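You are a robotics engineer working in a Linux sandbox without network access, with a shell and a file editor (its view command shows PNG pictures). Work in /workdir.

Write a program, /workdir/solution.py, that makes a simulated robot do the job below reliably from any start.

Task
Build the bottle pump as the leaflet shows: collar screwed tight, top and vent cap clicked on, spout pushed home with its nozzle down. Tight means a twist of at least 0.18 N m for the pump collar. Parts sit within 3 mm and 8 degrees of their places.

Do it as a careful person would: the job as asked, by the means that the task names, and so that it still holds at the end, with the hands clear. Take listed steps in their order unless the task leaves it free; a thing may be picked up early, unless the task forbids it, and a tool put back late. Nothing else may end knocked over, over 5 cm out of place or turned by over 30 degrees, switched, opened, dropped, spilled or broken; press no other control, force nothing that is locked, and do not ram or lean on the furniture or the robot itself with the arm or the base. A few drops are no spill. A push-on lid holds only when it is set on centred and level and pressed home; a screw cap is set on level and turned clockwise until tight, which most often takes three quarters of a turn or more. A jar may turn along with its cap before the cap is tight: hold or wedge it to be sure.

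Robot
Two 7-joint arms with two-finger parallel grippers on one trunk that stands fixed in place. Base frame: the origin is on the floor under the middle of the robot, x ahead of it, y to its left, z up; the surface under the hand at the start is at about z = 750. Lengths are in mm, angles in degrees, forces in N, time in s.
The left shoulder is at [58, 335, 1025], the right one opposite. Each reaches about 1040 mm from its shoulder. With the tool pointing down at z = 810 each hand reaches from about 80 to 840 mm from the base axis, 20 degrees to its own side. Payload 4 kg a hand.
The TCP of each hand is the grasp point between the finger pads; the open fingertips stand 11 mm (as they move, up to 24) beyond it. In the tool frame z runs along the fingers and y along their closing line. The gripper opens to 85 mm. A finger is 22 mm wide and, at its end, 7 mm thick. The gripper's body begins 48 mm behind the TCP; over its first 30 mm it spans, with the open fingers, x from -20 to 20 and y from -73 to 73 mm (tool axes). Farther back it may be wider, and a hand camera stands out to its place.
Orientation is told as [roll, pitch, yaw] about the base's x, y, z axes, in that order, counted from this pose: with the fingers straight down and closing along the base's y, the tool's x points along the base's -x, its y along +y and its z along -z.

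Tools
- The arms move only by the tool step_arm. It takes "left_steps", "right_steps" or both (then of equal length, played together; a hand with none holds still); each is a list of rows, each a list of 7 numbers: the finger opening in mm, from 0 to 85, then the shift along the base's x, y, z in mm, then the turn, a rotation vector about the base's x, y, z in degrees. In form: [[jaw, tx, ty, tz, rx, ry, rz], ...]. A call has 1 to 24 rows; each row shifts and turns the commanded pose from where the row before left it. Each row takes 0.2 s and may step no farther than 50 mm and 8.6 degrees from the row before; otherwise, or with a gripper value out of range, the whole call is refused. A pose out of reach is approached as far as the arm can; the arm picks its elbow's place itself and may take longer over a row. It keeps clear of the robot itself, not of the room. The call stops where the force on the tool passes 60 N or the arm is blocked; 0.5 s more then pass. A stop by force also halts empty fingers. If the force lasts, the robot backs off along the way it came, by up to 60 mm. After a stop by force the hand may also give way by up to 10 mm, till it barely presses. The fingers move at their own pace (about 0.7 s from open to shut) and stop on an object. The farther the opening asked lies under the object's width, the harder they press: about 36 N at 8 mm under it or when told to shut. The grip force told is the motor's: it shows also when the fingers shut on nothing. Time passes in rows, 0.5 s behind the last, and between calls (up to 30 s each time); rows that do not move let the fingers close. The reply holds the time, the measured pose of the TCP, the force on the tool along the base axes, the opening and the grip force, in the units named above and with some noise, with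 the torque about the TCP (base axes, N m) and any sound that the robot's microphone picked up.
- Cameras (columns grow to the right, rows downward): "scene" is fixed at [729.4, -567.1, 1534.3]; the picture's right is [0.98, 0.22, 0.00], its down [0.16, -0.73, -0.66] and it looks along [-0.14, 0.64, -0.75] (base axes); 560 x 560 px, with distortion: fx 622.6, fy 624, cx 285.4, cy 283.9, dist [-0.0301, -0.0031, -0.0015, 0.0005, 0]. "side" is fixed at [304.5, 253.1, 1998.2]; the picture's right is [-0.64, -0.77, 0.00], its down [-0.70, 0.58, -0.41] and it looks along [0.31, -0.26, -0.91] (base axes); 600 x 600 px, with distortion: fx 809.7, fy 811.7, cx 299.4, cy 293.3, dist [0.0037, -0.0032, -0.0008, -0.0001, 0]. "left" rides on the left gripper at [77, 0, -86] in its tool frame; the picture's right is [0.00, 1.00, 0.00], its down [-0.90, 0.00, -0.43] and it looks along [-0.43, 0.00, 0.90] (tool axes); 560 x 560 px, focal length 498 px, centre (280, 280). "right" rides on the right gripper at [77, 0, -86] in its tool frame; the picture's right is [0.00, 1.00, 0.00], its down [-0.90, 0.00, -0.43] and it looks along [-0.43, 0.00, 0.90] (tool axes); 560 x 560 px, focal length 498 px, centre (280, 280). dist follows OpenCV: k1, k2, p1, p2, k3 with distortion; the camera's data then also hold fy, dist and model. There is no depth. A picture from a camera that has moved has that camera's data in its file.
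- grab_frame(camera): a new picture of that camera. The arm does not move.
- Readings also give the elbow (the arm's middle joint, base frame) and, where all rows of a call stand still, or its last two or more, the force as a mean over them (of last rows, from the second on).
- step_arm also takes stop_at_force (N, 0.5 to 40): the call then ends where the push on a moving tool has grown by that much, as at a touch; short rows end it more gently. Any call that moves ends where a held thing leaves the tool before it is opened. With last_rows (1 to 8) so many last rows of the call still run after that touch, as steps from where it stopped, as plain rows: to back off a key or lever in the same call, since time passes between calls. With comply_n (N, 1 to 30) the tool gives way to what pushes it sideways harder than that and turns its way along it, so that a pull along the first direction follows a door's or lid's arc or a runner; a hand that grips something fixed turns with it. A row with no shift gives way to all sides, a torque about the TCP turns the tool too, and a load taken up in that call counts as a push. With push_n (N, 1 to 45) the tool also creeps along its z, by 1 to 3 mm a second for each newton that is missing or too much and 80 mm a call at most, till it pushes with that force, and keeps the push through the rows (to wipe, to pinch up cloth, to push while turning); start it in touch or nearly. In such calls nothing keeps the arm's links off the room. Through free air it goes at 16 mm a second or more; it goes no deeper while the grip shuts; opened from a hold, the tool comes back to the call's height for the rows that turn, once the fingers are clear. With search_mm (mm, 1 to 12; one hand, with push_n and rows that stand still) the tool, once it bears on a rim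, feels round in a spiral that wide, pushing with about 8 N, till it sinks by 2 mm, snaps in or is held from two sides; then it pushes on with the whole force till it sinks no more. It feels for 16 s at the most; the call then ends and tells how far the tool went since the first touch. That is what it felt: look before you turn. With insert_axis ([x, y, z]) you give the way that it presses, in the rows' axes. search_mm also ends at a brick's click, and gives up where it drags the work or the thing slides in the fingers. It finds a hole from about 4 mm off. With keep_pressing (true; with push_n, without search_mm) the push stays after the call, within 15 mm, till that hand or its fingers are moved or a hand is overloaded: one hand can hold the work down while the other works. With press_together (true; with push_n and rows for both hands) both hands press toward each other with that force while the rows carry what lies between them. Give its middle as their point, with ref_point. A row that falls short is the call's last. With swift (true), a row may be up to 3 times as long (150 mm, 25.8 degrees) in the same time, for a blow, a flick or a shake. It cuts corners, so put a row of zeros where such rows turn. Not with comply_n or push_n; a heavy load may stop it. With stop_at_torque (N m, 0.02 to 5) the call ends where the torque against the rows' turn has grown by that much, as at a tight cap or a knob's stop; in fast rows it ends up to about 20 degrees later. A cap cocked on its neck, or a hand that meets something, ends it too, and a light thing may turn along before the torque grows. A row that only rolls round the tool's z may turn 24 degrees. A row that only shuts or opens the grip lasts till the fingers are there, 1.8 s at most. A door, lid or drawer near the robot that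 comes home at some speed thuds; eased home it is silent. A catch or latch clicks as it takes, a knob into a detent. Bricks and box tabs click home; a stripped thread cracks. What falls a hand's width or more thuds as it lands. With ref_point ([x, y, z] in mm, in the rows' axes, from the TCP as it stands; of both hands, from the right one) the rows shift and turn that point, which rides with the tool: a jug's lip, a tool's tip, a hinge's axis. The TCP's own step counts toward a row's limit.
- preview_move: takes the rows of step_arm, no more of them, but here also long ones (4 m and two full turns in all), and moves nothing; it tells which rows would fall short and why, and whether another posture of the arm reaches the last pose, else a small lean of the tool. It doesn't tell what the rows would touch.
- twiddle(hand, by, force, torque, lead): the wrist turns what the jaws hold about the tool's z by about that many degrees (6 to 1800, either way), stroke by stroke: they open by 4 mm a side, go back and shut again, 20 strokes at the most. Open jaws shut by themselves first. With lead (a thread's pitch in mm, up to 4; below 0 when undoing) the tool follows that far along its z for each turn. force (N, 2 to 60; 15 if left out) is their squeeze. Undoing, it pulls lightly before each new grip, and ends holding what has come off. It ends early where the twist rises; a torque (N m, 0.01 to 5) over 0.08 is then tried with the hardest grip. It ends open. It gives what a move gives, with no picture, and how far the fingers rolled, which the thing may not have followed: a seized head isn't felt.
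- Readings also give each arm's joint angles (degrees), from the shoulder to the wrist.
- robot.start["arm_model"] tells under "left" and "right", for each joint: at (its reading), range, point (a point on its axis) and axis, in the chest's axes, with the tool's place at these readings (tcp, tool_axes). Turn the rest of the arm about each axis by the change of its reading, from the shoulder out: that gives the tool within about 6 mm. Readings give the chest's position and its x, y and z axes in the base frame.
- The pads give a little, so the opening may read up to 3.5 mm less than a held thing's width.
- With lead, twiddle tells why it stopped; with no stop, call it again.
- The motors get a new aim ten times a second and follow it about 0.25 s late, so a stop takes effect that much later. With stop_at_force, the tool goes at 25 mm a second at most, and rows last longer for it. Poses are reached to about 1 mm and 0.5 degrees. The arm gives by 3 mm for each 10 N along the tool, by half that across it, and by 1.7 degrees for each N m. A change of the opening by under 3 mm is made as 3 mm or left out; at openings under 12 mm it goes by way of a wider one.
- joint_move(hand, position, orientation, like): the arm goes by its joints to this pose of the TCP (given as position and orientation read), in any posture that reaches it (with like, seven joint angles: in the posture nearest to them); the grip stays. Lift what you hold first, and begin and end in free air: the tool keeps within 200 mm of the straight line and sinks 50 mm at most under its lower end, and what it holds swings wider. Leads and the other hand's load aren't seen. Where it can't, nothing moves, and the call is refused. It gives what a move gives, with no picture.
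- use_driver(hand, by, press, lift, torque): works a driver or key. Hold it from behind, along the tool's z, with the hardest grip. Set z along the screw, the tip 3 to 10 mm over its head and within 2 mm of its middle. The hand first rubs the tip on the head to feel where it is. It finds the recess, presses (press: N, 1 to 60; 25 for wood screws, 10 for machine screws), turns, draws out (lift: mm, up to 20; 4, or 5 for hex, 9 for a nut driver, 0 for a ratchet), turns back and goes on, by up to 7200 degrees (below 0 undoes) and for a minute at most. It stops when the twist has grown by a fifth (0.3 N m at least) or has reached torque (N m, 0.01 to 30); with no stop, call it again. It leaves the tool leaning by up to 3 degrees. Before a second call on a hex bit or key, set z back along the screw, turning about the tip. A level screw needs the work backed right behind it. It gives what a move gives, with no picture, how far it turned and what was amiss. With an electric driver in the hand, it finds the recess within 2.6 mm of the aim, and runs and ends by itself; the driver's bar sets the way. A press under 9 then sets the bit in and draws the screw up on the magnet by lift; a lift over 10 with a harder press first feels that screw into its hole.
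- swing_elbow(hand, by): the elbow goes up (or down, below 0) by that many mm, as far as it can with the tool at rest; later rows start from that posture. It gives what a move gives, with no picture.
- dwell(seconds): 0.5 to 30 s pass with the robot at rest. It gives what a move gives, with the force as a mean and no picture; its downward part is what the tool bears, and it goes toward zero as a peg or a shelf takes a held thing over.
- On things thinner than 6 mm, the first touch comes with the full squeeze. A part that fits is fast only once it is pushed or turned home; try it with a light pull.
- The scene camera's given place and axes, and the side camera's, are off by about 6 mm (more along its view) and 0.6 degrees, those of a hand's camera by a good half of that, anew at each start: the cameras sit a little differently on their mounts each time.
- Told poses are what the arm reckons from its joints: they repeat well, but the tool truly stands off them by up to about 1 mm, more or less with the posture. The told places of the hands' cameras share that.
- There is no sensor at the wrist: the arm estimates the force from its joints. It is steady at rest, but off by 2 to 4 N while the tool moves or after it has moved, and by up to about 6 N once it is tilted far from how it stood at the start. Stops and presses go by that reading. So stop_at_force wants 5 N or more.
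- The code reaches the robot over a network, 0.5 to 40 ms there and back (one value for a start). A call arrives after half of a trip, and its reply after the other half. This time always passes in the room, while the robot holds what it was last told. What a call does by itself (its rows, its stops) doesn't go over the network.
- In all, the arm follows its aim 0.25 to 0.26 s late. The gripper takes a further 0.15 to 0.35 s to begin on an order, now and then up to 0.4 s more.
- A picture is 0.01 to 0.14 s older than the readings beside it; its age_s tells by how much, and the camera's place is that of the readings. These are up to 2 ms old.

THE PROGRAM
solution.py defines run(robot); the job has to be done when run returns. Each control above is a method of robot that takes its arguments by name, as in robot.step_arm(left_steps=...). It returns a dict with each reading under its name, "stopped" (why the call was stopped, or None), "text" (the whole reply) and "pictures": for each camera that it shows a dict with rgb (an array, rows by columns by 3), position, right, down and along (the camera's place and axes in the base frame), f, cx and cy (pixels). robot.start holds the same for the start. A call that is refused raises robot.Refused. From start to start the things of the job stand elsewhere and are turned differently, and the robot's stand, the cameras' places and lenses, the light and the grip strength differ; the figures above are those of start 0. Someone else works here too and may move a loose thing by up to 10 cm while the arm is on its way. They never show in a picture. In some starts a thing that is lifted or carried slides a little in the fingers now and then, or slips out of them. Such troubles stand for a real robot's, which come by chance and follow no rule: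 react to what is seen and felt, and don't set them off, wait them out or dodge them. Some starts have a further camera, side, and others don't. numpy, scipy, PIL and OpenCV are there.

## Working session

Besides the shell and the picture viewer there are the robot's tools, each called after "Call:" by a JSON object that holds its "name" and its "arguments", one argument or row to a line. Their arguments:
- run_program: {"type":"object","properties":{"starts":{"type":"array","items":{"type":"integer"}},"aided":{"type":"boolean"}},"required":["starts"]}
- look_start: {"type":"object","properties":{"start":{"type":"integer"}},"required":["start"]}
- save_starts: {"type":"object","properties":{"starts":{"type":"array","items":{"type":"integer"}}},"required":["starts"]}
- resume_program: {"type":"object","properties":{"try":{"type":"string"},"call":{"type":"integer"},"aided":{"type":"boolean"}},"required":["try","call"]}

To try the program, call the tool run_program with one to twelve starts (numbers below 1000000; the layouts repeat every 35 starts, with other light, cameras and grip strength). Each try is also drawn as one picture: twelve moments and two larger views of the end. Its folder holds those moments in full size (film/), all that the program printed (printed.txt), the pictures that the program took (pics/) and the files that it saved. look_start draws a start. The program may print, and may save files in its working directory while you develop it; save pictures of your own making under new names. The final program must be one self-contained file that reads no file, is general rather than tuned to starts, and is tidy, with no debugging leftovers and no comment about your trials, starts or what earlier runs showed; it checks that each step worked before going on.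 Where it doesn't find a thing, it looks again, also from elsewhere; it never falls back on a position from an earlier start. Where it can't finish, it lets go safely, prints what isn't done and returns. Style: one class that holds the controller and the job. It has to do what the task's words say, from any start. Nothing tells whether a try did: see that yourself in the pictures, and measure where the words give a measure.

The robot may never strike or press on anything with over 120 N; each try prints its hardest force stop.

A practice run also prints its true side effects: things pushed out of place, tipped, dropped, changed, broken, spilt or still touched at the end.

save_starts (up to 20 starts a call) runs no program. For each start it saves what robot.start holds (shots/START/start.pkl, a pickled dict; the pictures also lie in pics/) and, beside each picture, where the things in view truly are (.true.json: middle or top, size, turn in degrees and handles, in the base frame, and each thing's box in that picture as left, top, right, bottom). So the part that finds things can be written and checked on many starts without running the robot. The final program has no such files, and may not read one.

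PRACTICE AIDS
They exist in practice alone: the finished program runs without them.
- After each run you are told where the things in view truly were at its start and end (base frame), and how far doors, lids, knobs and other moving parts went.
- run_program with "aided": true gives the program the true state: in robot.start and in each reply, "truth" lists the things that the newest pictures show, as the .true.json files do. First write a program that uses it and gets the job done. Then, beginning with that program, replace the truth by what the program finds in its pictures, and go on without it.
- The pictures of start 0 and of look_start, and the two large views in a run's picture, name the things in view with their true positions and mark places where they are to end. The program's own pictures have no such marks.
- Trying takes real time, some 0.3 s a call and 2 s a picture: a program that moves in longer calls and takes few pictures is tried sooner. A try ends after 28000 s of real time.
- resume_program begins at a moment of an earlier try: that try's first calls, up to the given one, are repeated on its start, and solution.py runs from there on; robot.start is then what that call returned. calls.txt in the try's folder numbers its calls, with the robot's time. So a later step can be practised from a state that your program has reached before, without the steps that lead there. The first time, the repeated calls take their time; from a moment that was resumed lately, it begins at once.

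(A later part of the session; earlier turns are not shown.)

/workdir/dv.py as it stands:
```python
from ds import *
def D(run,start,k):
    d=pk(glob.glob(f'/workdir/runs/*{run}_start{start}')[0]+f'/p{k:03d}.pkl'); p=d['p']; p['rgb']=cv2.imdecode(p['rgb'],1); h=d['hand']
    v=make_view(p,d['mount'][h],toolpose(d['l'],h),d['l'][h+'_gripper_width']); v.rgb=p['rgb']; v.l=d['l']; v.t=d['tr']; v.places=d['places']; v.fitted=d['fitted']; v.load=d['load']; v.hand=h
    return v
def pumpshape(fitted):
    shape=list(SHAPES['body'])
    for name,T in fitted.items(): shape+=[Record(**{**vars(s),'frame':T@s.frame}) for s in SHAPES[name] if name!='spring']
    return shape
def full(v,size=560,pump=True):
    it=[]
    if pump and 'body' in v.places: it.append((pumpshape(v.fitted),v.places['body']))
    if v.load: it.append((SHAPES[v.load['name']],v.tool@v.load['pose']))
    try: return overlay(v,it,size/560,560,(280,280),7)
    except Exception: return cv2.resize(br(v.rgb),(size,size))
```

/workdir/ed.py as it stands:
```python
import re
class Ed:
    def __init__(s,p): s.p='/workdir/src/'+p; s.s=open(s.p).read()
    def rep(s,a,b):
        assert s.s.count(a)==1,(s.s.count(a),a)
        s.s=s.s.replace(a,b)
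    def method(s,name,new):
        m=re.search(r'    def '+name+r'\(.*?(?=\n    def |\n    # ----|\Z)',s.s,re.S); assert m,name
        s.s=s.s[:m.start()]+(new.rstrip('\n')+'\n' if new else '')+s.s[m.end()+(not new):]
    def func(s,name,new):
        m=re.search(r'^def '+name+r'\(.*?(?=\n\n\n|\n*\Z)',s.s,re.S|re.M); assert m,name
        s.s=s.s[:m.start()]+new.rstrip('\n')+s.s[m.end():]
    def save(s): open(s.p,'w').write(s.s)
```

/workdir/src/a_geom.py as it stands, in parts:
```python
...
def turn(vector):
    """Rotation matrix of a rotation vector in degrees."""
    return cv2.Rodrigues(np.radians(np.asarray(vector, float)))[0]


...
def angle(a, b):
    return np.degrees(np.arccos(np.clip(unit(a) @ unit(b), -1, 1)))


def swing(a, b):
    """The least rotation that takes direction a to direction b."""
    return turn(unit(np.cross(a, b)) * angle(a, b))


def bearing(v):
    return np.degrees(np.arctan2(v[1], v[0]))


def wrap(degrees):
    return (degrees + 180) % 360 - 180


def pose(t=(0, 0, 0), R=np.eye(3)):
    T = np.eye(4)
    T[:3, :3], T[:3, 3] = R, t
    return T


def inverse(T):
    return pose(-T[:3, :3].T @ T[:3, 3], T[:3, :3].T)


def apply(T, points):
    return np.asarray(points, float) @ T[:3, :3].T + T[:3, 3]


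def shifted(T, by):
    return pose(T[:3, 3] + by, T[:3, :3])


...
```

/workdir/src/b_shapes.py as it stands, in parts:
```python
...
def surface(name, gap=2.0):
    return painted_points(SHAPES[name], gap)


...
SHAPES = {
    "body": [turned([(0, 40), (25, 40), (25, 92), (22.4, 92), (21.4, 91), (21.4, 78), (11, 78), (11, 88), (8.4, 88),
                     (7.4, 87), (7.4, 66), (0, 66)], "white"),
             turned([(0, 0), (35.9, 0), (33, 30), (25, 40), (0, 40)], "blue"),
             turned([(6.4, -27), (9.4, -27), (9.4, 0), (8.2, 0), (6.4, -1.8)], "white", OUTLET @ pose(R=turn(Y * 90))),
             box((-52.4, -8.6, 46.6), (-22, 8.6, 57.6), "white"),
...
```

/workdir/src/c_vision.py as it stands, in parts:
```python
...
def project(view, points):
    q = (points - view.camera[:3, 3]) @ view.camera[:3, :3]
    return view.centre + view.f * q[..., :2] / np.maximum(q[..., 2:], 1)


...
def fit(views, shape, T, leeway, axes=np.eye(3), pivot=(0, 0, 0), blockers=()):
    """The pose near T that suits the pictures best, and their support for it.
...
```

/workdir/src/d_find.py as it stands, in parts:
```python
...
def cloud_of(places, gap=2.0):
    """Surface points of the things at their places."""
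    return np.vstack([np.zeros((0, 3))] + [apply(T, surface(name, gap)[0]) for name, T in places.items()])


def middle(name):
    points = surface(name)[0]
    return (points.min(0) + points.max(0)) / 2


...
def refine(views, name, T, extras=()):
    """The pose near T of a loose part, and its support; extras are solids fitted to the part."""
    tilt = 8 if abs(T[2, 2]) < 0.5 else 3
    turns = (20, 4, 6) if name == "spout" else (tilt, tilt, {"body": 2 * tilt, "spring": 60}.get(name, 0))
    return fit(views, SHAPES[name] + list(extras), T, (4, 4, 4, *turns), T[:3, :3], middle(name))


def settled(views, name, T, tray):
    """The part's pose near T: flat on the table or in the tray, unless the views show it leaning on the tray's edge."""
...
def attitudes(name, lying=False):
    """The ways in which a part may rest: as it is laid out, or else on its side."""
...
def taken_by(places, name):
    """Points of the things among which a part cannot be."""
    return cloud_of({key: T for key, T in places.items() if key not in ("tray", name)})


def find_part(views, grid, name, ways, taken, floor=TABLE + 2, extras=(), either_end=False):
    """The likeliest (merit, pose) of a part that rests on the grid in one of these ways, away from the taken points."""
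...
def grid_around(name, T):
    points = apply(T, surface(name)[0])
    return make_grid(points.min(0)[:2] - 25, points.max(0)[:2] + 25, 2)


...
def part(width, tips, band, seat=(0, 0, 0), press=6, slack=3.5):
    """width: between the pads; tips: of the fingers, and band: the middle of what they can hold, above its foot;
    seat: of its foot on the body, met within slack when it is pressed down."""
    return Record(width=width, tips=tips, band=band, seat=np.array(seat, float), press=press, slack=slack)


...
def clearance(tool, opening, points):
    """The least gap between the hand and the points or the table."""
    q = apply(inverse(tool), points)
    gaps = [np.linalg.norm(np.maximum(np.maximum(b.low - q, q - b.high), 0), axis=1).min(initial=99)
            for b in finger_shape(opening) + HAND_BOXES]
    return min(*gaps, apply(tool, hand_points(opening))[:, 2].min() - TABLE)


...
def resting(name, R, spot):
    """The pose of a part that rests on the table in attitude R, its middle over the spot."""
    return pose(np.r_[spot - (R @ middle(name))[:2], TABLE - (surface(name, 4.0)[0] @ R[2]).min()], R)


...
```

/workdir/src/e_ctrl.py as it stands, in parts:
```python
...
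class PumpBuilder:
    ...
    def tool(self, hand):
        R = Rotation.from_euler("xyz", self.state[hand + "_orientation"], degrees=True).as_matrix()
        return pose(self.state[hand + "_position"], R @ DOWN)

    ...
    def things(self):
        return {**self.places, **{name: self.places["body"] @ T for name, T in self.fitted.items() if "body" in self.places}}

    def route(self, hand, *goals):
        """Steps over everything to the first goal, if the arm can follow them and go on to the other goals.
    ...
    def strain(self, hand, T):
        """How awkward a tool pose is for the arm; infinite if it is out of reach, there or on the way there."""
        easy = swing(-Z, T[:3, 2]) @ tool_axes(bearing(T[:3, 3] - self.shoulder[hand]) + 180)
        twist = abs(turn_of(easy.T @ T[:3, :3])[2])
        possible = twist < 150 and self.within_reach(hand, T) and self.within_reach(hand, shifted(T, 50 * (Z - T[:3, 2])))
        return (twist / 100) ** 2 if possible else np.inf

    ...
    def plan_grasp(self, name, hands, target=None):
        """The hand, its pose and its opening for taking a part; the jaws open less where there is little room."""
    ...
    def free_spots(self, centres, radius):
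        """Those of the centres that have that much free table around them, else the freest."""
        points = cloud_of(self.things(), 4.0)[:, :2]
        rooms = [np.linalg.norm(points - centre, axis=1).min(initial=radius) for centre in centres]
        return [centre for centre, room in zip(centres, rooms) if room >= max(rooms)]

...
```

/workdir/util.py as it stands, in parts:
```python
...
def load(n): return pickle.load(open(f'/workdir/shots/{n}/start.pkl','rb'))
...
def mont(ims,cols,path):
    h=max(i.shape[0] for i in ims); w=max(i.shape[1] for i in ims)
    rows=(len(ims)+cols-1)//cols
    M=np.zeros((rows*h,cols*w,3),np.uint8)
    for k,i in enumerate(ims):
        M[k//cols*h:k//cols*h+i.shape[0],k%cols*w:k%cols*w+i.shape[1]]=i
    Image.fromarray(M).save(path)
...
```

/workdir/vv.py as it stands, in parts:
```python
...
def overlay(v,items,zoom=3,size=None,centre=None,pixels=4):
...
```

```bash
cd /workdir && cat ds.py util.py vv.py && cat evg.py | head -40; ls runs/033_start9 | head -20; sed -n 285,296p runs/033_start9/calls.txt | cut -c1-1500
```

```text
from vv import *
import os
np.set_printoptions(precision=2,suppress=True,linewidth=200)
def rundir(n): return f'/workdir/runs/025_start{n}' if n<12 else f'/workdir/runs/026_start{n}'
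def TN(name): return name if name in('vent cap','spring cap') else 'pump '+name
def survey(n):
    vs=[V(f'{rundir(n)}/survey{k}.pkl','left') for k in range(4) if os.path.exists(f'{rundir(n)}/survey{k}.pkl')]
    t=dict(truth(n)); t.update(vs[-1].t)
    return vs,t
import pickle, json, glob, numpy as np, cv2
from PIL import Image
def load(n): return pickle.load(open(f'/workdir/shots/{n}/start.pkl','rb'))
def truth(n):
    d={}
    for f in glob.glob(f'/workdir/shots/{n}/pics/*.true.json'):
        for t in json.load(open(f))['things']: d[t['name']]=t
    return d
def mont(ims,cols,path):
    h=max(i.shape[0] for i in ims); w=max(i.shape[1] for i in ims)
    rows=(len(ims)+cols-1)//cols
    M=np.zeros((rows*h,cols*w,3),np.uint8)
    for k,i in enumerate(ims):
        M[k//cols*h:k//cols*h+i.shape[0],k%cols*w:k%cols*w+i.shape[1]]=i
    Image.fromarray(M).save(path)
def pk(path): return pickle.load(open(path,'rb'))
def br(im,g=None):
    g=g or 235/np.percentile(im,99.5)
    return np.clip(im*g,0,255).astype(np.uint8)
def proj(p,P):
    d=np.array(P,float)-p['position']; z=d@p['along']
    return np.stack([p['cx']+p['f']*(d@p['right'])/z, p['cy']+p['f']*(d@p['down'])/z],-1)
def projd(p,P):
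    d=np.array(P,float)-p['position']; z=d@p['along']
    a=(d@p['right'])/z; b=(d@p['down'])/z
    if 'dist' in p:
        k1,k2,p1,p2,k3=p['dist']; r=a*a+b*b; k=1+k1*r+k2*r*r+k3*r**3
        a,b=a*k+2*p1*a*b+p2*(r+2*a*a), b*k+p1*(r+2*b*b)+2*p2*a*b
    return np.stack([p['cx']+p['f']*a, p['cy']+p.get('fy',p['f'])*b],-1)
def ortho(p,o,ex,ez,xr,zr,s=8,grid=5):
    xs=np.arange(xr[0],xr[1],1/s); zs=np.arange(zr[1],zr[0],-1/s)
    A,B=np.meshgrid(xs,zs)
    P=np.array(o,float)+A[...,None]*np.array(ex)+B[...,None]*np.array(ez)
    uv=proj(p,P).astype(np.float32)
    im=cv2.remap(br(p['rgb']),uv[...,0],uv[...,1],cv2.INTER_CUBIC).copy()
    for x in range(int(xr[0]),int(xr[1])):
        u=int((x-xr[0])*s); cv2.line(im,(u,0),(u,12 if x%5==0 else 5),(255,0,0),1)
        if x%10==0: cv2.putText(im,str(x),(u-8,26),0,0.45,(255,0,0),1)
    for z in range(int(zr[0]),int(zr[1])):
        v=int((zr[1]-z)*s); cv2.line(im,(0,v),(12 if z%5==0 else 5,v),(255,0,0),1)
        if z%10==0: cv2.putText(im,str(z),(14,v+4),0,0.45,(255,0,0),1)
    return im
import pickle,glob
from util import *
exec(''.join(open(f).read() for f in sorted(glob.glob('/workdir/src/[abcd]_*.py'))))
def toolpose(l,h): return pose(l[h+'_position'],Rotation.from_euler('xyz',l[h+'_orientation'],degrees=True).as_matrix()@DOWN)
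def V(path,h,mount=np.eye(4)):
    p,l,t=pk(path); v=make_view(p,mount,toolpose(l,h),l[h+'_gripper_width']); v.rgb=p['rgb']; v.l=l; v.t=t; return v
def overlay(v,items,zoom=3,size=None,centre=None,pixels=4):
    pts=[project(v,apply(T,visible_edges(v,sh,T,pixels,blockers=(b[0] if b else ()))[0])) for sh,T,*b in items]
    a=np.vstack(pts)
    c=(a.min(0)+a.max(0))/2 if centre is None else np.array(centre,float)
    if size is None: size=int((a.max(0)-a.min(0)).max()+20); zoom=zoom/size if zoom>20 else zoom
    o=c-size/2
    M=np.array([[zoom,0,-o[0]*zoom],[0,zoom,-o[1]*zoom]])
    src=v.rgb if hasattr(v,'rgb') else np.clip(v.image,0,255).astype(np.uint8)
    im=br(cv2.warpAffine(src,M,(int(size*zoom),)*2,flags=cv2.INTER_CUBIC)).copy()
    for k,p in enumerate(pts):
        for q in p: cv2.circle(im,tuple(np.round((q-o)*zoom*16).astype(int)),14,[(255,0,0),(255,255,0),(0,255,255),(255,0,255)][k%4],-1,cv2.LINE_AA,4)
    return im
def calib(views,shape,T,extra=(),mount0=pose(),rng=(8,5,3,2,2)):
    """joint fit: mount(6)+object pose(4)+per view shifts"""
    told=[v.camera.copy() for v in views]
    M=mount0.copy()
    for r in rng:
        for v,c in zip(views,told): v.camera=c@M
        groups=[]
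        for k,v in enumerate(views):
            def place(p,v=v,k=k,T=T):
                d=pose(p[:3],turn(p[3:6]))
                return v.camera@inverse(d)@inverse(v.camera)@pose(T[:3,3]+p[6:9]+p[10+3*k:13+3*k],turn(Z*p[9])@T[:3,:3])
            groups.append((v,shape,place,None))
        p,s=adjust(groups,[3,3,3,.4,.4,.4,3,3,3,3]+[.3]*(3*len(views)),(r,))
        M=M@pose(p[:3],turn(p[3:6])); T=pose(T[:3,3]+p[6:9],turn(Z*p[9])@T[:3,:3])
    for v,c in zip(views,told): v.camera=c@M
    return M,T,p[10:].reshape(-1,3),s
def circles(views,Ts,shape,cands,frame=pose(),reach=3):
    for r,z in cands:
        r0,z0=r,z
        for it in range(3):
            A=[];b=[];w=[]
            for v,T in zip(views,Ts):
                th=np.linspace(0,2*np.pi,72,endpoint=False)
                f=lambda r,z,th: apply(T@frame,np.c_[r*np.cos(th),r*np.sin(th),np.full(len(th),z)])
                W=f(r,z,th); uv=project(v,W); n=unit(project(v,f(r,z,th+.01))-uv)[:,::-1]*[1,-1]
                k=~hidden(f(r0,z0,th),v.camera[:3,3],[(shape,T)]+v.blockers)&in_frame(v,uv)
                if not k.any(): continue
                g,s=nearest_edges(v,uv[k],n[k],reach if it==0 else 2)
                A.append(np.c_[((project(v,f(r+.1,z,th))-uv)*n).sum(1),((project(v,f(r,z+.1,th))-uv)*n).sum(1)][k]*10); b.append(g); w.append(s)
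            if not A: break
            A=np.vstack(A);b=np.concatenate(b);w=np.concatenate(w); d=np.zeros(2)
            for sc in (2,1,.7):
                ww=w/(1+((b-A@d)/sc)**2)**2; d=np.linalg.solve(A.T*ww@A+np.eye(2),A.T*ww@b)
            r+=d[0]; z+=d[1]
        print(f'  ({r0},{z0}) -> ({r:.2f},{z:.2f}) n={len(b)} sup={np.mean(w*np.exp(-.5*(b-A@d)**2)):.2f}')
from ds import *
import sys
exec(open('src/e_ctrl.py').read())
def note(*a,**k): pass
order=['body','vent cap','valve','spring','spring cap','bellows','collar','top','spout']
class F(PumpBuilder):
    def __init__(s,pl):
        s.places=dict(pl); s.fitted={}; s.load=None; s.missing=set(); s.steadying=False; s.shoulder={'left':np.array([58,335,1025.]),'right':np.array([58,-335,1025.])}
    def make_room(s,h): pass
    def route(s,*a): return []
    def search(s,n): pass
for n in map(int,sys.argv[1:]):
    f=F(pk(f'v/places{n}.pkl')); line=[]
    for name in order:
        try:
            h,G,op=f.plan_grasp(name,HANDS,None); pts=cloud_of(f.things(),3)
            line.append(f"{h[0].upper() if op<PARTS[name].width+10 else h[0]}{clearance(G,op,pts):4.1f}/{angle(G[:3,2],-Z):2.0f}"+(f" x{(inverse(f.places[name])@G@pose(Z*fingertip(12)))[0,3]:.0f} {(inverse(G)@f.places[name])[0,0]:.0f} r{angle(f.places[name][:3,2],Z):.0f}" if name=='spout' else ''))
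        except RuntimeError: line.append('  NONE  ')
        del f.places[name]
    print(f'{n:2d}',' '.join(line),flush=True)
calls.txt
film
film.png
log.txt
p001.pkl
p002.pkl
p003.pkl
p004.pkl
p005.pkl
p006.pkl
p007.pkl
p008.pkl
p009.pkl
p010.pkl
p011.pkl
p012.pkl
p013.pkl
p014.pkl
p015.pkl
p016.pkl
285 331.3 s step_arm
286 332.0 s step_arm
287 334.3 s step_arm
288 335.6 s step_arm
289 336.5 s step_arm
290 336.6 s preview_move
291 336.6 s preview_move
292 341.9 s step_arm
293 342.7 s step_arm
294 343.4 s step_arm
295 343.4 s grab_frame
296 344.9 s preview_move
```

```bash
cd /workdir && cat > t.py <<'E'
from dv import *
v=D('033',9,40); w=D('033',9,41)
print(v.places['body'][:3,3], w.places['body'][:3,3], v.places['bellows'][:3,3], v.fitted.keys())
print(v.tool[:3,3], w.tool[:3,3], w.load['pose'])
print(w.t['pump bellows'])
mont([full(v),full(w)],2,'v/a.png')
E
./py t.py
```

```text
[430.72  -1.45 750.2 ] [430.72  -1.45 750.2 ] [659.48  25.86 757.12] dict_keys(['vent cap', 'valve', 'spring', 'spring cap'])
[658.4  27.  848.3] [394.8  33.8 948. ] [[ 0.86 -0.5  -0.    0.34]
 [-0.5  -0.86  0.   -0.08]
 [-0.   -0.   -1.   46.1 ]
 [ 0.    0.    0.    1.  ]]
{'name': 'pump bellows', 'centre': [408.0, 20.0, 922.0], 'size': [49.0, 49.0, 58.0], 'yaw': 57.0, 'tilt': 36, 'foot_top_z': [881.0, 963.0]}
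```

View /workdir/v/a.png

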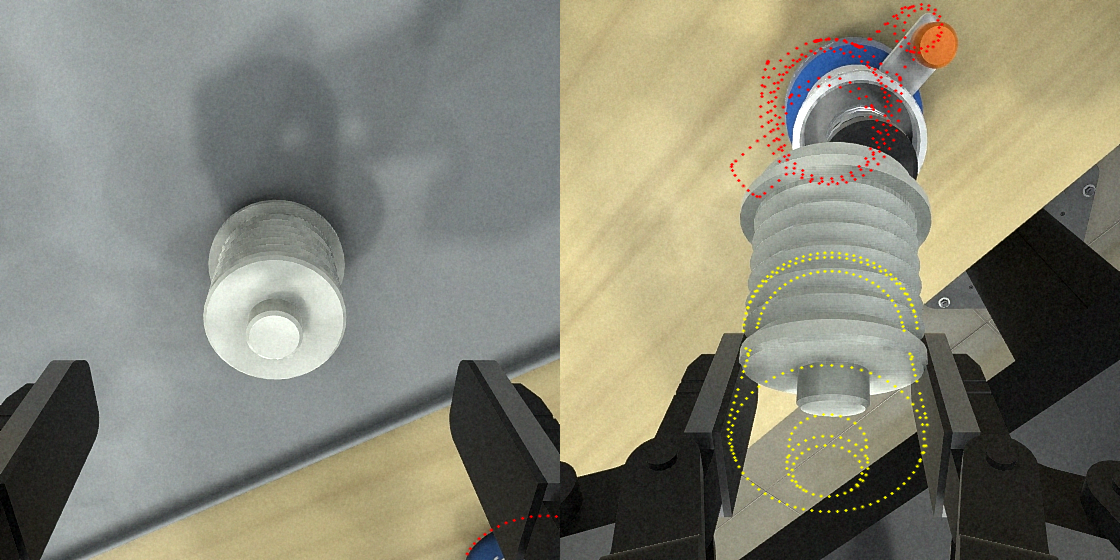

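```bash
cd /workdir && cat > fake.py <<'E'
from dv import *
exec(open('/workdir/src/e_ctrl.py').read())
def note(*a,**k): pass
class F(PumpBuilder):
    def __init__(s,v):
        s.places=dict(v.places); s.fitted=dict(v.fitted); s.load=Record(**v.load) if v.load else None; s.missing=set(); s.strays=set(); s.steadying=False
        s.shoulder={'left':np.array([58,335,1025.]),'right':np.array([58,-335,1025.])}
        s.state=dict(v.l); s.opening={'left':85.,'right':85.}; s.tools={}
    def tool(s,h): return s.tools.get(h, super().tool(h))
    def make_room(s,h): pass
    def can_play(s,h,steps): return True
E
cat > t.py <<'E'
from fake import *
v=D('033',9,40); w=D('033',9,41)
f=F(w); f.opening['left']=34.
T=v.places['bellows']; start=T@inverse(f.load.pose); start=shifted(start,Z*20); f.tools['left']=start
steps=f.route('left',w.tool); P=start.copy(); pts=cloud_of(f.things(),3)
from scipy.spatial import cKDTree
tree=cKDTree(pts)
for s,r in steps:
    P=pose(P[:3,3]+s,turn(r)@P[:3,:3]); c=apply(P@f.load.pose,surface('bellows')[0])
    print(P[:3,3].round(),c[:,2].min().round(),tree.query(c)[0].min().round(1))
print(len(steps))
E
./py t.py
```

```text
[647.  26. 818.] 772.0 17.0
[635.  26. 813.] 767.0 12.0
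[623.  27. 816.] 769.0 14.4
[611.  27. 818.] 772.0 16.7
[599.  27. 818.] 772.0 14.3
[587.  28. 818.] 772.0 12.1
[575.  28. 819.] 773.0 12.7
[563.  29. 819.] 773.0 13.3
[555.  29. 832.] 785.0 25.4
[547.  29. 844.] 797.0 37.6
[539.  29. 856.] 810.0 50.3
[531.  30. 868.] 822.0 55.6
[523.  30. 880.] 834.0 48.1
[515.  30. 892.] 846.0 41.8
[507.  30. 904.] 858.0 39.8
[499.  31. 916.] 870.0 36.0
[491.  31. 928.] 882.0 31.4
[479.  31. 932.] 886.0 24.4
[467.  32. 936.] 890.0 18.9
[455.  32. 936.] 890.0 13.8
[443.  32. 936.] 890.0 12.1
[431.  33. 936.] 890.0 12.0
[419.  33. 936.] 890.0 12.2
[407.  33. 942.] 896.0 19.4
[395.  34. 948.] 902.0 28.5
25
```

```bash
cd /workdir && grep -h ' load ' runs/03[0-3]*/log.txt | sed 's/ \+/ /g; s/\[ /[/g' | awk '{print}' | python3 -c "
import sys,re
for l in sys.stdin:
    m=re.findall(r'\[([^\]]*)\]',l)
    try:
        a=[float(x) for x in m[1].split()]; b=[float(x) for x in m[2].split()]
    except: continue
    if max(map(abs,a+b))>2.0: print(l.strip())
"; grep -c 'left the fingers' runs/03[0-3]*/log.txt
```

```text
[649 p70 761s] load spout 0.45 [-2.5 1.2 3.2] err [0.9 -7. -6.7] tilt 3/15
[195 p29 207s] load spring 0.58 [-3.7 -0.4 -0.6] err [-0.2 0.6 -0.7] tilt 8/1
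[228 p32 238s] load spring 0.60 [2.5 -0.5 0.5] err [0.9 1.1 -0.9] tilt 4/3
[516 p62 610s] load top 0.65 [-0.6 -0.1 0.3] err [-2.1 -1.3 -1.5] tilt 1/1
[552 p66 662s] load spout 0.64 [1.1 0.5 -0.5] err [0.5 -0. 2.3] tilt 84/77
[104 p18 117s] load vent cap 0.76 [2.6 1. 0.2] err [-0.6 -2.2 2.8] tilt 1/1
[110 p19 127s] load vent cap 0.78 [-0.1 -0. 0.2] err [-0.6 -2. 2.6] tilt 1/1
[119 p20 134s] load vent cap 0.55 [1. 0. -0.] err [-1. -5. 3.3] tilt 1/32
[192 p35 215s] load vent cap 0.54 [-0.9 -0.3 0.2] err [-0.4 -4.6 2.8] tilt 4/34
[261 p50 289s] load vent cap 0.54 [-0.3 0.6 0.1] err [-1.7 -4.3 2.8] tilt 1/32
[330 p65 365s] load vent cap 0.54 [-0.5 -0.4 0.4] err [-0.8 -5.2 2.5] tilt 8/33
[399 p80 440s] load vent cap 0.59 [0.7 -0.2 0. ] err [-0.8 -5.7 3. ] tilt 0/26
[468 p95 513s] load vent cap 0.61 [-0.2 -0.1 -0.1] err [-0.9 -5.5 2.4] tilt 0/28
[135 p24 187s] load vent cap 0.51 [2.2 0.2 0.2] err [1.1 -1.4 2.7] tilt 3/23
[141 p25 197s] load vent cap 0.53 [0.7 -0.2 -3.1] err [1.1 -3.3 5.7] tilt 11/23
[153 p26 207s] load vent cap 0.48 [3.1 1. -3.9] err [0.2 -6.8 10.9] tilt 14/17
[165 p27 218s] load vent cap 0.53 [0. 1.4 0.3] err [-0.4 -5.9 10.9] tilt 15/19
[177 p28 228s] load vent cap 0.55 [-0.6 0.2 1.5] err [-0.9 -5. 9.5] tilt 13/19
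[189 p29 239s] load vent cap 0.57 [1.2 0.3 0.5] err [-0.5 -4.8 8.9] tilt 14/27
[201 p30 249s] load vent cap 0.57 [-0.3 0.4 1.2] err [-0.8 -4.3 8.4] tilt 14/28
[293 p46 363s] load vent cap 0.77 [0.7 0.4 2.1] err [0.2 1.8 0.1] tilt 5/3
[236 p34 271s] load spring 0.59 [-2.5 -0.4 -1. ] err [-1.7 1. -1.2] tilt 4/7
[308 p42 346s] load bellows 0.50 [0.9 0.5 -2.3] err [-0.5 -1.4 2.9] tilt 3/1
[220 p33 260s] load spring 0.73 [-0.9 1.4 2.5] err [-1.7 0.1 -2.3] tilt 0/0
[100 p18 144s] load vent cap 0.69 [-1.9 -0. -0.1] err [0.4 2.1 -0.2] tilt 1/0
[106 p19 155s] load vent cap 0.69 [0.1 0.1 0. ] err [0.4 2.2 -0.1] tilt 0/0
[196 p29 248s] load spring 0.65 [-0.8 -1.2 0.8] err [-0. 2.3 -0.7] tilt 1/1
[470 p52 640s] load top 0.69 [-0.3 -0.9 1.6] err [-0.4 2.3 -1.7] tilt 0/0
[206 p29 244s] load spring 0.69 [-0.1 1.5 0.8] err [-2.5 0.1 -0.9] tilt 0/1
[490 p52 650s] load spout 0.48 [-1.4 -0.9 0.4] err [-2.5 -1.6 -2.1] tilt 116/126
[496 p53 661s] load spout 0.50 [0. 0. -0.1] err [-2.2 -1.6 -1.9] tilt 118/126
[362 p64 391s] load spring 0.52 [0.3 -0.2 -17.5] err [-2.2 -1.3 10.8] tilt 52/0
[395 p69 430s] load spring 0.64 [-1.4 0.7 -0.6] err [0.6 -1.3 -3.5] tilt 90/90
[447 p78 482s] load spring 0.52 [0. 0.8 -1.1] err [-1.7 -0.2 -2.3] tilt 138/0
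[481 p83 520s] load spring 0.55 [2.1 1.1 0.3] err [-1.5 1. 1.8] tilt 87/90
[234 p33 279s] load spring cap 0.82 [1.2 1.4 -0.8] err [0.1 -2.5 0.9] tilt 0/1
[295 p41 343s] load bellows 0.23 [0. -1.2 -0.1] err [-11.6 14.2 8.8] tilt 2/36
runs/030_start1/log.txt:0
runs/030_start2/log.txt:0
runs/031_start2/log.txt:0
runs/031_start3/log.txt:0
runs/031_start4/log.txt:1
runs/031_start5/log.txt:0
runs/032_start3/log.txt:0
runs/032_start4/log.txt:1
runs/032_start5/log.txt:0
runs/033_start10/log.txt:2
runs/033_start3/log.txt:0
runs/033_start6/log.txt:0
runs/033_start7/log.txt:0
runs/033_start8/log.txt:0
runs/033_start9/log.txt:1
```

```bash
cd /workdir && cat > t.py <<'E'
from fake import *
v=D('033',3,55)
f=F(v)
T=settled([D('033',3,54),v],'spout',v.places['spout'],v.places.get('tray'))
f.places['spout']=T
h,G,op=f.plan_grasp('spout',['left'])
print(h,G.round(2),op); held=inverse(G)@T; print(held.round(2))
f.load=Record(hand=h,name='spout',pose=held,fallen=False); del f.places['spout']; f.tools[h]=shifted(G,Z*20)
spots = f.free_spots([np.array([x, y]) for y in (230, 280, 180, -180) for x in (430, 400, 370)], 85)[:4]
print(spots)
R = (f.tool(h) @ held)[:3, :3]
ways = [(abs(wrap(yaw + 135)) / 45, turn(Z * yaw) @ swing(R[:, 0], X) @ R) for yaw in range(0, 360, 45)]
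pts=cloud_of(f.things(),3)
for c,R in ways:
  for spot in spots[:2]:
    P=resting('spout',R,spot)@inverse(held)
    print(c,spot,P[:3,3].round(),P[:3,2].round(2),f.strain(h,P),clearance(P,23,pts).round(1))
E
./py t.py; sed -n 492,498p runs/033_start3/calls.txt; grep -n 'no route' runs/033_start3/log.txt
```

```text
left [[  0.98  -0.14   0.15 693.16]
 [ -0.14  -0.99  -0.02 182.56]
 [  0.15   0.    -0.99 788.99]
 [  0.     0.     0.     1.  ]] 23.0
[[-1.    0.   -0.   50.  ]
 [-0.   -0.07 -1.    0.  ]
 [-0.   -1.    0.07 20.54]
 [ 0.    0.    0.    1.  ]]
[array([370, 230]), array([370, 280]), array([370, 180]), array([ 370, -180])]
3.0 [370 230] [365. 250. 783.] [ 0.   -1.    0.05] inf -26.5
3.0 [370 280] [365. 300. 783.] [ 0.   -1.    0.05] inf -26.5
4.0 [370 230] [352. 241. 783.] [ 0.71 -0.71  0.05] inf -26.5
4.0 [370 280] [352. 291. 783.] [ 0.71 -0.71  0.05] 1.5990845192876586 -26.5
3.0 [370 230] [350. 225. 783.] [1.   0.   0.05] inf -26.5
3.0 [370 280] [350. 275. 783.] [1.   0.   0.05] inf -26.5
2.0 [370 230] [359. 212. 783.] [0.71 0.71 0.05] 0.05201172794932518 -26.5
2.0 [370 280] [359. 262. 783.] [0.71 0.71 0.05] 0.09858342888847592 -26.5
1.0 [370 230] [375. 210. 783.] [-0.    1.    0.05] 0.04650317371732172 -26.5
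1.0 [370 280] [375. 260. 783.] [-0.    1.    0.05] 0.017847321642368526 -26.5
0.0 [370 230] [388. 219. 783.] [-0.71  0.71  0.05] 0.41401606798789936 -26.5
0.0 [370 280] [388. 269. 783.] [-0.71  0.71  0.05] 0.3167629474223284 -26.5
1.0 [370 230] [390. 235. 783.] [-1.   -0.    0.05] inf -26.5
1.0 [370 280] [390. 285. 783.] [-1.   -0.    0.05] 0.9713549576841646 -26.5
2.0 [370 230] [381. 248. 783.] [-0.71 -0.71  0.05] inf -26.5
2.0 [370 280] [381. 298. 783.] [-0.71 -0.71  0.05] 2.0039275892284656 -26.5
492 668.8 s step_arm
493 670.3 s step_arm
494 671.6 s step_arm
495 672.6 s step_arm
496 678.4 s step_arm
497 679.6 s step_arm
498 680.8 s step_arm
2:[1 p0 0s]    no route right
```

```bash
cd /workdir && ./lg 033 8 'STEP put the spring in' | head -90
```

```text
[220 p35 249s] STEP put the spring in
[221 p35 249s] choose left cost 0.0 gap 5.6 yaw 180 tilt 3
[225 p36 255s] inspect spring 0.30 err [-7.6 3.1 -5. ] tilt 13/0
[229 p37 257s] inspect spring 0.25 err [-5.3 -0.5 -5.6] tilt 8/0
[229 p37 257s] flat spring 0.59 0.63 beyond -36 err [-1.4 -0.2 0. ] tilt 0/0
[229 p37 257s] both spring err [-1.4 -0.2 0. ] tilt 0/0
[230 p37 257s] choose left cost 0.0 gap 5.5 yaw -180 tilt 0
[232 p37 261s] MOVED pump spring [-30. -39. 0.] to [679. 344. 775.] tilt 0 yaw -150.00 -152.00
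[233 p37 263s] MOVED pump spring [-17. -22. 0.] to [662. 322. 775.] tilt 0 yaw -152.00 -152.00
[234 p37 264s] grip spring 20.80 0.10 short -0.2
[236 p37 266s] TROUBLE the fingers missed the spring
[244 p39 273s] search spring 0.32 err [-1.5 -0. -0.7] tilt 1/0
[245 p39 273s] choose left cost 0.0 gap 5.5 yaw -180 tilt 1
[249 p40 278s] inspect spring 0.29 err [-2.6 -1. -1.6] tilt 4/0
[253 p41 281s] inspect spring 0.25 err [-7. -0.9 -14.7] tilt 123/0
[253 p41 281s] both spring err [-4.7 -0.5 -10.7] tilt 131/0
[254 p41 281s] choose left cost 18.9 gap 3.7 yaw -175 tilt 0
[258 p42 289s] inspect spring 0.30 err [-4.8 -3.3 -4.2] tilt 10/0
[262 p43 292s] inspect spring 0.24 err [-4.7 -1.1 -14. ] tilt 58/0
[262 p43 292s] both spring err [-2.4 -1.1 -7.2] tilt 51/0
[263 p43 292s] choose left cost 0.0 gap 5.3 yaw -173 tilt 0
[267 p44 296s] inspect spring 0.30 err [-2.6 -3.1 -7.4] tilt 51/0
[271 p45 298s] inspect spring 0.24 err [-7.4 -1.4 -15.7] tilt 122/0
[271 p45 298s] both spring err [-5.6 -2. -11.6] tilt 127/0
[272 p45 298s] choose left cost 19.8 gap 3.0 yaw -169 tilt 0
[276 p46 309s] inspect spring 0.28 err [-3.9 -3.5 -3. ] tilt 11/0
[280 p47 312s] inspect spring 0.21 err [-2.5 -1.3 -8.4] tilt 54/0
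[280 p47 312s] both spring err [-3.2 -1.4 -9.6] tilt 48/0
[281 p47 312s] choose left cost 1.4 gap 5.5 yaw -166 tilt 0
[285 p48 316s] inspect spring 0.29 err [-3.9 -3.4 -2. ] tilt 11/0
[289 p49 319s] inspect spring 0.22 err [-5.6 -2.1 -12.5] tilt 61/0
[289 p49 319s] flat spring 0.52 0.58 beyond -79 err [-1.3 -0.1 0. ] tilt 0/0
[289 p49 319s] both spring err [-1.3 -0.1 0. ] tilt 0/0
[289 p49 319s] TROUBLE the spring does not stay where it is seen
[292 p49 326s] choose left cost 0.0 gap 5.5 yaw 180 tilt 0
[296 p50 329s] inspect spring 0.29 err [-2.2 -2.2 -10.8] tilt 50/0
[300 p51 332s] inspect spring 0.23 err [-3.8 -0.6 -12.1] tilt 62/0
[300 p51 332s] both spring err [-4.8 -1.1 -7.8] tilt 36/0
[301 p51 332s] choose left cost 1.3 gap 5.5 yaw -173 tilt 13
[305 p52 339s] inspect spring 0.38 err [-2.4 -4.8 -8.2] tilt 9/0
[309 p53 342s] inspect spring 0.22 err [-1.4 -0.1 -4.4] tilt 2/0
[309 p53 342s] flat spring 0.56 0.58 beyond -92 err [-1. -0.1 0. ] tilt 0/0
[309 p53 342s] both spring err [-1. -0.1 0. ] tilt 0/0
[310 p53 342s] choose left cost 0.0 gap 5.5 yaw 180 tilt 0
[314 p54 347s] inspect spring 0.29 err [-0.6 -0.9 -3.8] tilt 47/0
[318 p55 350s] inspect spring 0.26 err [-1.2 -1.3 -4.3] tilt 53/0
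[318 p55 350s] both spring err [-2.4 -0.8 -5.1] tilt 47/0
[319 p55 350s] choose left cost 0.0 gap 5.4 yaw -171 tilt 13
[323 p56 354s] inspect spring 0.25 err [-2.9 -1.9 -6.8] tilt 77/0
[327 p57 356s] inspect spring 0.21 err [-4.6 -0.6 -0.9] tilt 1/0
[327 p57 356s] flat spring 0.54 0.57 beyond -90 err [-1.8 -0.4 -0. ] tilt 0/0
[327 p57 356s] both spring err [-1.8 -0.4 -0. ] tilt 0/0
[328 p57 356s] choose left cost 0.0 gap 5.5 yaw 180 tilt 0
[332 p58 362s] inspect spring 0.27 err [-1.3 -1.3 -4.5] tilt 49/0
[336 p59 364s] inspect spring 0.25 err [-4.3 -0.7 -8.5] tilt 126/0
[336 p59 364s] both spring err [-3.6 -0.9 -8.5] tilt 134/0
[336 p59 364s] TROUBLE the spring does not stay where it is seen
[337 p59 364s] choose left cost 17.3 gap 5.5 yaw -176 tilt 0
[341 p60 371s] inspect spring 0.26 err [-2.4 -1.5 -1.4] tilt 5/0
[345 p61 374s] inspect spring 0.24 err [-2.7 -1.1 -8.1] tilt 57/0
[345 p61 374s] both spring err [-2.2 -1. -5.5] tilt 48/0
[346 p61 374s] choose left cost 0.0 gap 5.6 yaw -168 tilt 0
[350 p62 378s] inspect spring 0.28 err [-4. -3.6 -2.7] tilt 11/0
[354 p63 382s] inspect spring 0.22 err [-2.7 -1.2 -7.7] tilt 57/0
[354 p63 382s] both spring err [-2.4 -1.2 -6.7] tilt 54/0
[355 p63 382s] choose left cost 0.0 gap 5.6 yaw -165 tilt 0
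[359 p63 389s] grip spring 28.10 26.80 short 0.8
[362 p64 391s] load spring 0.52 [0.3 -0.2 -17.5] err [-2.2 -1.3 10.8] tilt 52/0
[363 p64 391s] choose left cost 13.1 gap 1.8 yaw 121 tilt 52
[367 p64 400s] laid spring 7.60 ([747.0, 800.0], 143.0)
[370 p64 402s] choose left cost 0.0 gap 5.5 yaw 165 tilt 0
[374 p65 407s] inspect spring 0.39 err [-1.4 1. -3.4] tilt 90/90
[378 p66 410s] inspect spring 0.40 err [-1.9 0.4 -2.3] tilt 90/90
[378 p66 410s] both spring err [-1.2 0.4 -1.2] tilt 90/90
[379 p66 410s] choose left cost 2.5 gap 4.6 yaw 120 tilt 64
[383 p67 416s] inspect spring 0.36 err [2. -2.4 -2.4] tilt 91/90
[387 p68 419s] inspect spring 0.34 err [1.8 -3.4 -3.6] tilt 90/90
[387 p68 419s] both spring err [1.3 -2.2 -1.9] tilt 90/90
[388 p68 419s] choose left cost 3.3 gap 4.0 yaw 119 tilt 64
[392 p68 428s] grip spring 27.50 24.90 short -1.2
[395 p69 430s] load spring 0.64 [-1.4 0.7 -0.6] err [0.6 -1.3 -3.5] tilt 90/90
[396 p69 430s] choose left cost 0.2 gap 4.9 yaw 180 tilt 26
[399 p69 439s] laid spring -1.40 ([750.0, 790.0], -165.0)
[402 p69 442s] choose left cost 0.0 gap 5.5 yaw 165 tilt 0
[406 p70 444s] inspect spring 0.31 err [-3.7 2.8 -13.3] tilt 126/0
[410 p71 447s] inspect spring 0.26 err [-4. 1.1 -8.5] tilt 125/0
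[410 p71 447s] both spring err [-4. 1.4 -2.7] tilt 135/0
[411 p71 447s] choose left cost 1.4 gap 5.5 yaw 158 tilt 13
[415 p72 452s] inspect spring 0.37 err [-0.7 5. -2.2] tilt 10/0
[419 p73 455s] inspect spring 0.20 err [-1.5 0.8 -3.2] tilt 2/0
```

```bash
cd /workdir && cat > e.py <<'E'
from ed import *
e=Ed('d_find.py')
e.func('refine','''def refine(views, name, T, extras=()):
    """The pose near T of a loose part, and its support; extras are solids fitted to the part."""
    lying = abs(T[2, 2]) < 0.5
    if name == "spring":
        leeway = (1.5, 4, 4, 8, 1, 60) if lying else (4, 4, 1.5, 1, 1, 60)
    elif name == "spout":
        leeway = (4, 4, 4, 20, 4, 6)
    else:
        tilt = 8 if lying else 3
        leeway = (4, 4, 4, tilt, tilt, 2 * tilt * (name == "body"))
    axes = swing(Z, T[:3, 2]) @ turn(Z * bearing(T[:3, 2])) if name == "spring" else T[:3, :3]
    return fit(views, SHAPES[name] + list(extras), T, leeway, axes, middle(name))''')
e.save()
E
./py e.py; cat > t.py <<'E'
from fake import *
import time
for k in list(range(40,64))+[65,66,67,68,70,71,72,73]:
    v=D('033',8,k); t=v.t['pump spring']; last=pose(np.array(t['centre'])+[2,-2,-20])
    f=F(v); taken=taken_by(f.things(),'spring'); t0=time.time()
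    r=[find_part([v],grid_around('spring',last),'spring',attitudes('spring',ly),taken) for ly in (False,True)]
    print(k,t['tilt'],*['| %.2f %s %3.0f'%(m,(apply(T,middle('spring'))-t['centre']).round(1),angle(T[:3,2],Z)) for m,T in r],'%.1fs'%(time.time()-t0))
E
./py t.py
```

```text
40 0 | 0.26 [-2.6 -1.2 -3.1]   1 | 0.20 [ -3.7  -2.5 -10.3]  90 0.7s
41 0 | 0.23 [-3.2 -0.1 -3.5]   1 | 0.22 [-5.5 -0.5 -9.5]  90 1.1s
42 0 | 0.29 [-2.2 -0.7 -2.1]   0 | 0.20 [-3.2 -2.8 -9.7]  89 0.7s
43 0 | 0.19 [-2.3  0.1 -3. ]   1 | 0.19 [ -6.8  -1.3 -10.4]  92 1.0s
44 0 | 0.27 [-2.6 -1.3 -3.2]   1 | 0.23 [ -3.   -2.4 -10.5]  91 0.7s
45 0 | 0.20 [-2.7 -0.4 -2.9]   1 | 0.23 [-5.7 -1.2 -9.8]  90 1.2s
46 0 | 0.25 [-1.8 -1.2 -3. ]   1 | 0.19 [-3.4 -2.8 -9.7]  90 0.7s
47 0 | 0.19 [-3.2 -0.4 -4.2]   1 | 0.17 [ -5.8  -1.6 -10.4]  89 1.3s
48 0 | 0.27 [-2.  -1.  -2.4]   0 | 0.21 [ -3.1  -3.7 -10.2]  91 0.7s
49 0 | 0.20 [-3.6 -1.1 -4.5]   1 | 0.19 [-6.1 -2.2 -9.9]  90 1.1s
50 0 | 0.23 [-0.4  0.1 -2.3]   1 | 0.20 [-3.4 -3.1 -9.6]  90 0.7s
51 0 | 0.21 [-2.8 -0.  -1.4]   2 | 0.21 [-5.4 -0.5 -9.8]  91 1.0s
52 0 | 0.32 [-1.6 -1.9 -4.2]   1 | 0.12 [ -0.4   1.3 -10.1]  92 0.7s
53 0 | 0.22 [-1.2 -0.1 -3.6]   1 | 0.08 [ -2.2  -2.7 -10.7]  89 1.0s
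54 0 | 0.24 [-0.9  0.2 -2.9]   1 | 0.20 [ -3.9  -3.2 -10.6]  91 0.7s
55 0 | 0.23 [-3.5 -0.4 -3.9]   1 | 0.22 [-5.3 -0.4 -9.2]  90 1.1s
56 0 | 0.24 [-4.4 -2.6 -2.7]   0 | 0.25 [-4.6 -3.9 -8. ]  91 0.8s
57 0 | 0.20 [-5.  -0.6 -1.4]   0 | 0.19 [-10.7  -0.8  -7.9]  90 1.1s
58 0 | 0.27 [-3.2 -1.9 -3.2]   2 | 0.19 [-3.5 -2.8 -9.6]  91 0.7s
59 0 | 0.20 [-3.7  0.3 -4.3]   2 | 0.21 [ -5.9  -0.5 -10.2]  90 1.2s
60 0 | 0.26 [-1.  -0.2 -2.8]   1 | 0.21 [ -3.4  -2.7 -10. ]  91 0.7s
61 0 | 0.19 [-3.  -0.1 -3.8]   1 | 0.19 [-5.6 -0.7 -9.6]  88 1.3s
62 0 | 0.29 [-2.4 -1.3 -3. ]   0 | 0.21 [ -3.   -3.2 -10. ]  93 0.7s
63 0 | 0.21 [-4.  -0.9 -2.7]   2 | 0.20 [ -6.3  -2.  -10.3]  89 1.1s
65 90 | 0.09 [0.9 0.1 7.9]   2 | 0.34 [-0.7  0.3 -1.4]  90 0.8s
66 90 | 0.06 [3.6 4.1 8.1]   2 | 0.40 [-1.7  0.4 -1.9]  90 1.1s
67 90 | 0.12 [-10.4   8.    7.4]   2 | 0.30 [-0.8 -0.   1.2]  91 0.8s
68 90 | 0.12 [-5.   6.5  6.5]   0 | 0.30 [ 0.8 -2.  -1.7]  90 1.0s
70 0 | 0.31 [-1.  -0.1  1.3]   1 | 0.24 [-2.1  0.9 -5.1]  89 0.7s
71 0 | 0.25 [-2.   0.4  1. ]   2 | 0.22 [-4.   0.2 -5.7]  89 0.9s
72 0 | 0.37 [-0.8  2.8  1.4]   4 | 0.13 [-1.9 -2.  -5.6]  89 0.7s
73 0 | 0.21 [-1.3  0.7  0.6]   0 | 0.06 [-0.6  0.9 -4.8]  88 0.9s
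```

```bash
cd /workdir && cat > t.py <<'E'
from fake import *
ims=[]
for k in (40,41,59,66):
    v=D('033',8,k); t=v.t['pump spring']; last=pose(np.array(t['centre'])+[2,-2,-20])
    f=F(v); taken=taken_by(f.things(),'spring')
    r=[find_part([v],grid_around('spring',last),'spring',attitudes('spring',ly),taken) for ly in (False,True)]
    c=project(v,np.array(t['centre']))
    ims+=[overlay(v,[(SHAPES['spring'],T)],2.4,170,c) for m,T in r]
mont(ims,4,'v/a.png')
E
./py t.py
```

```text
(no output)
```

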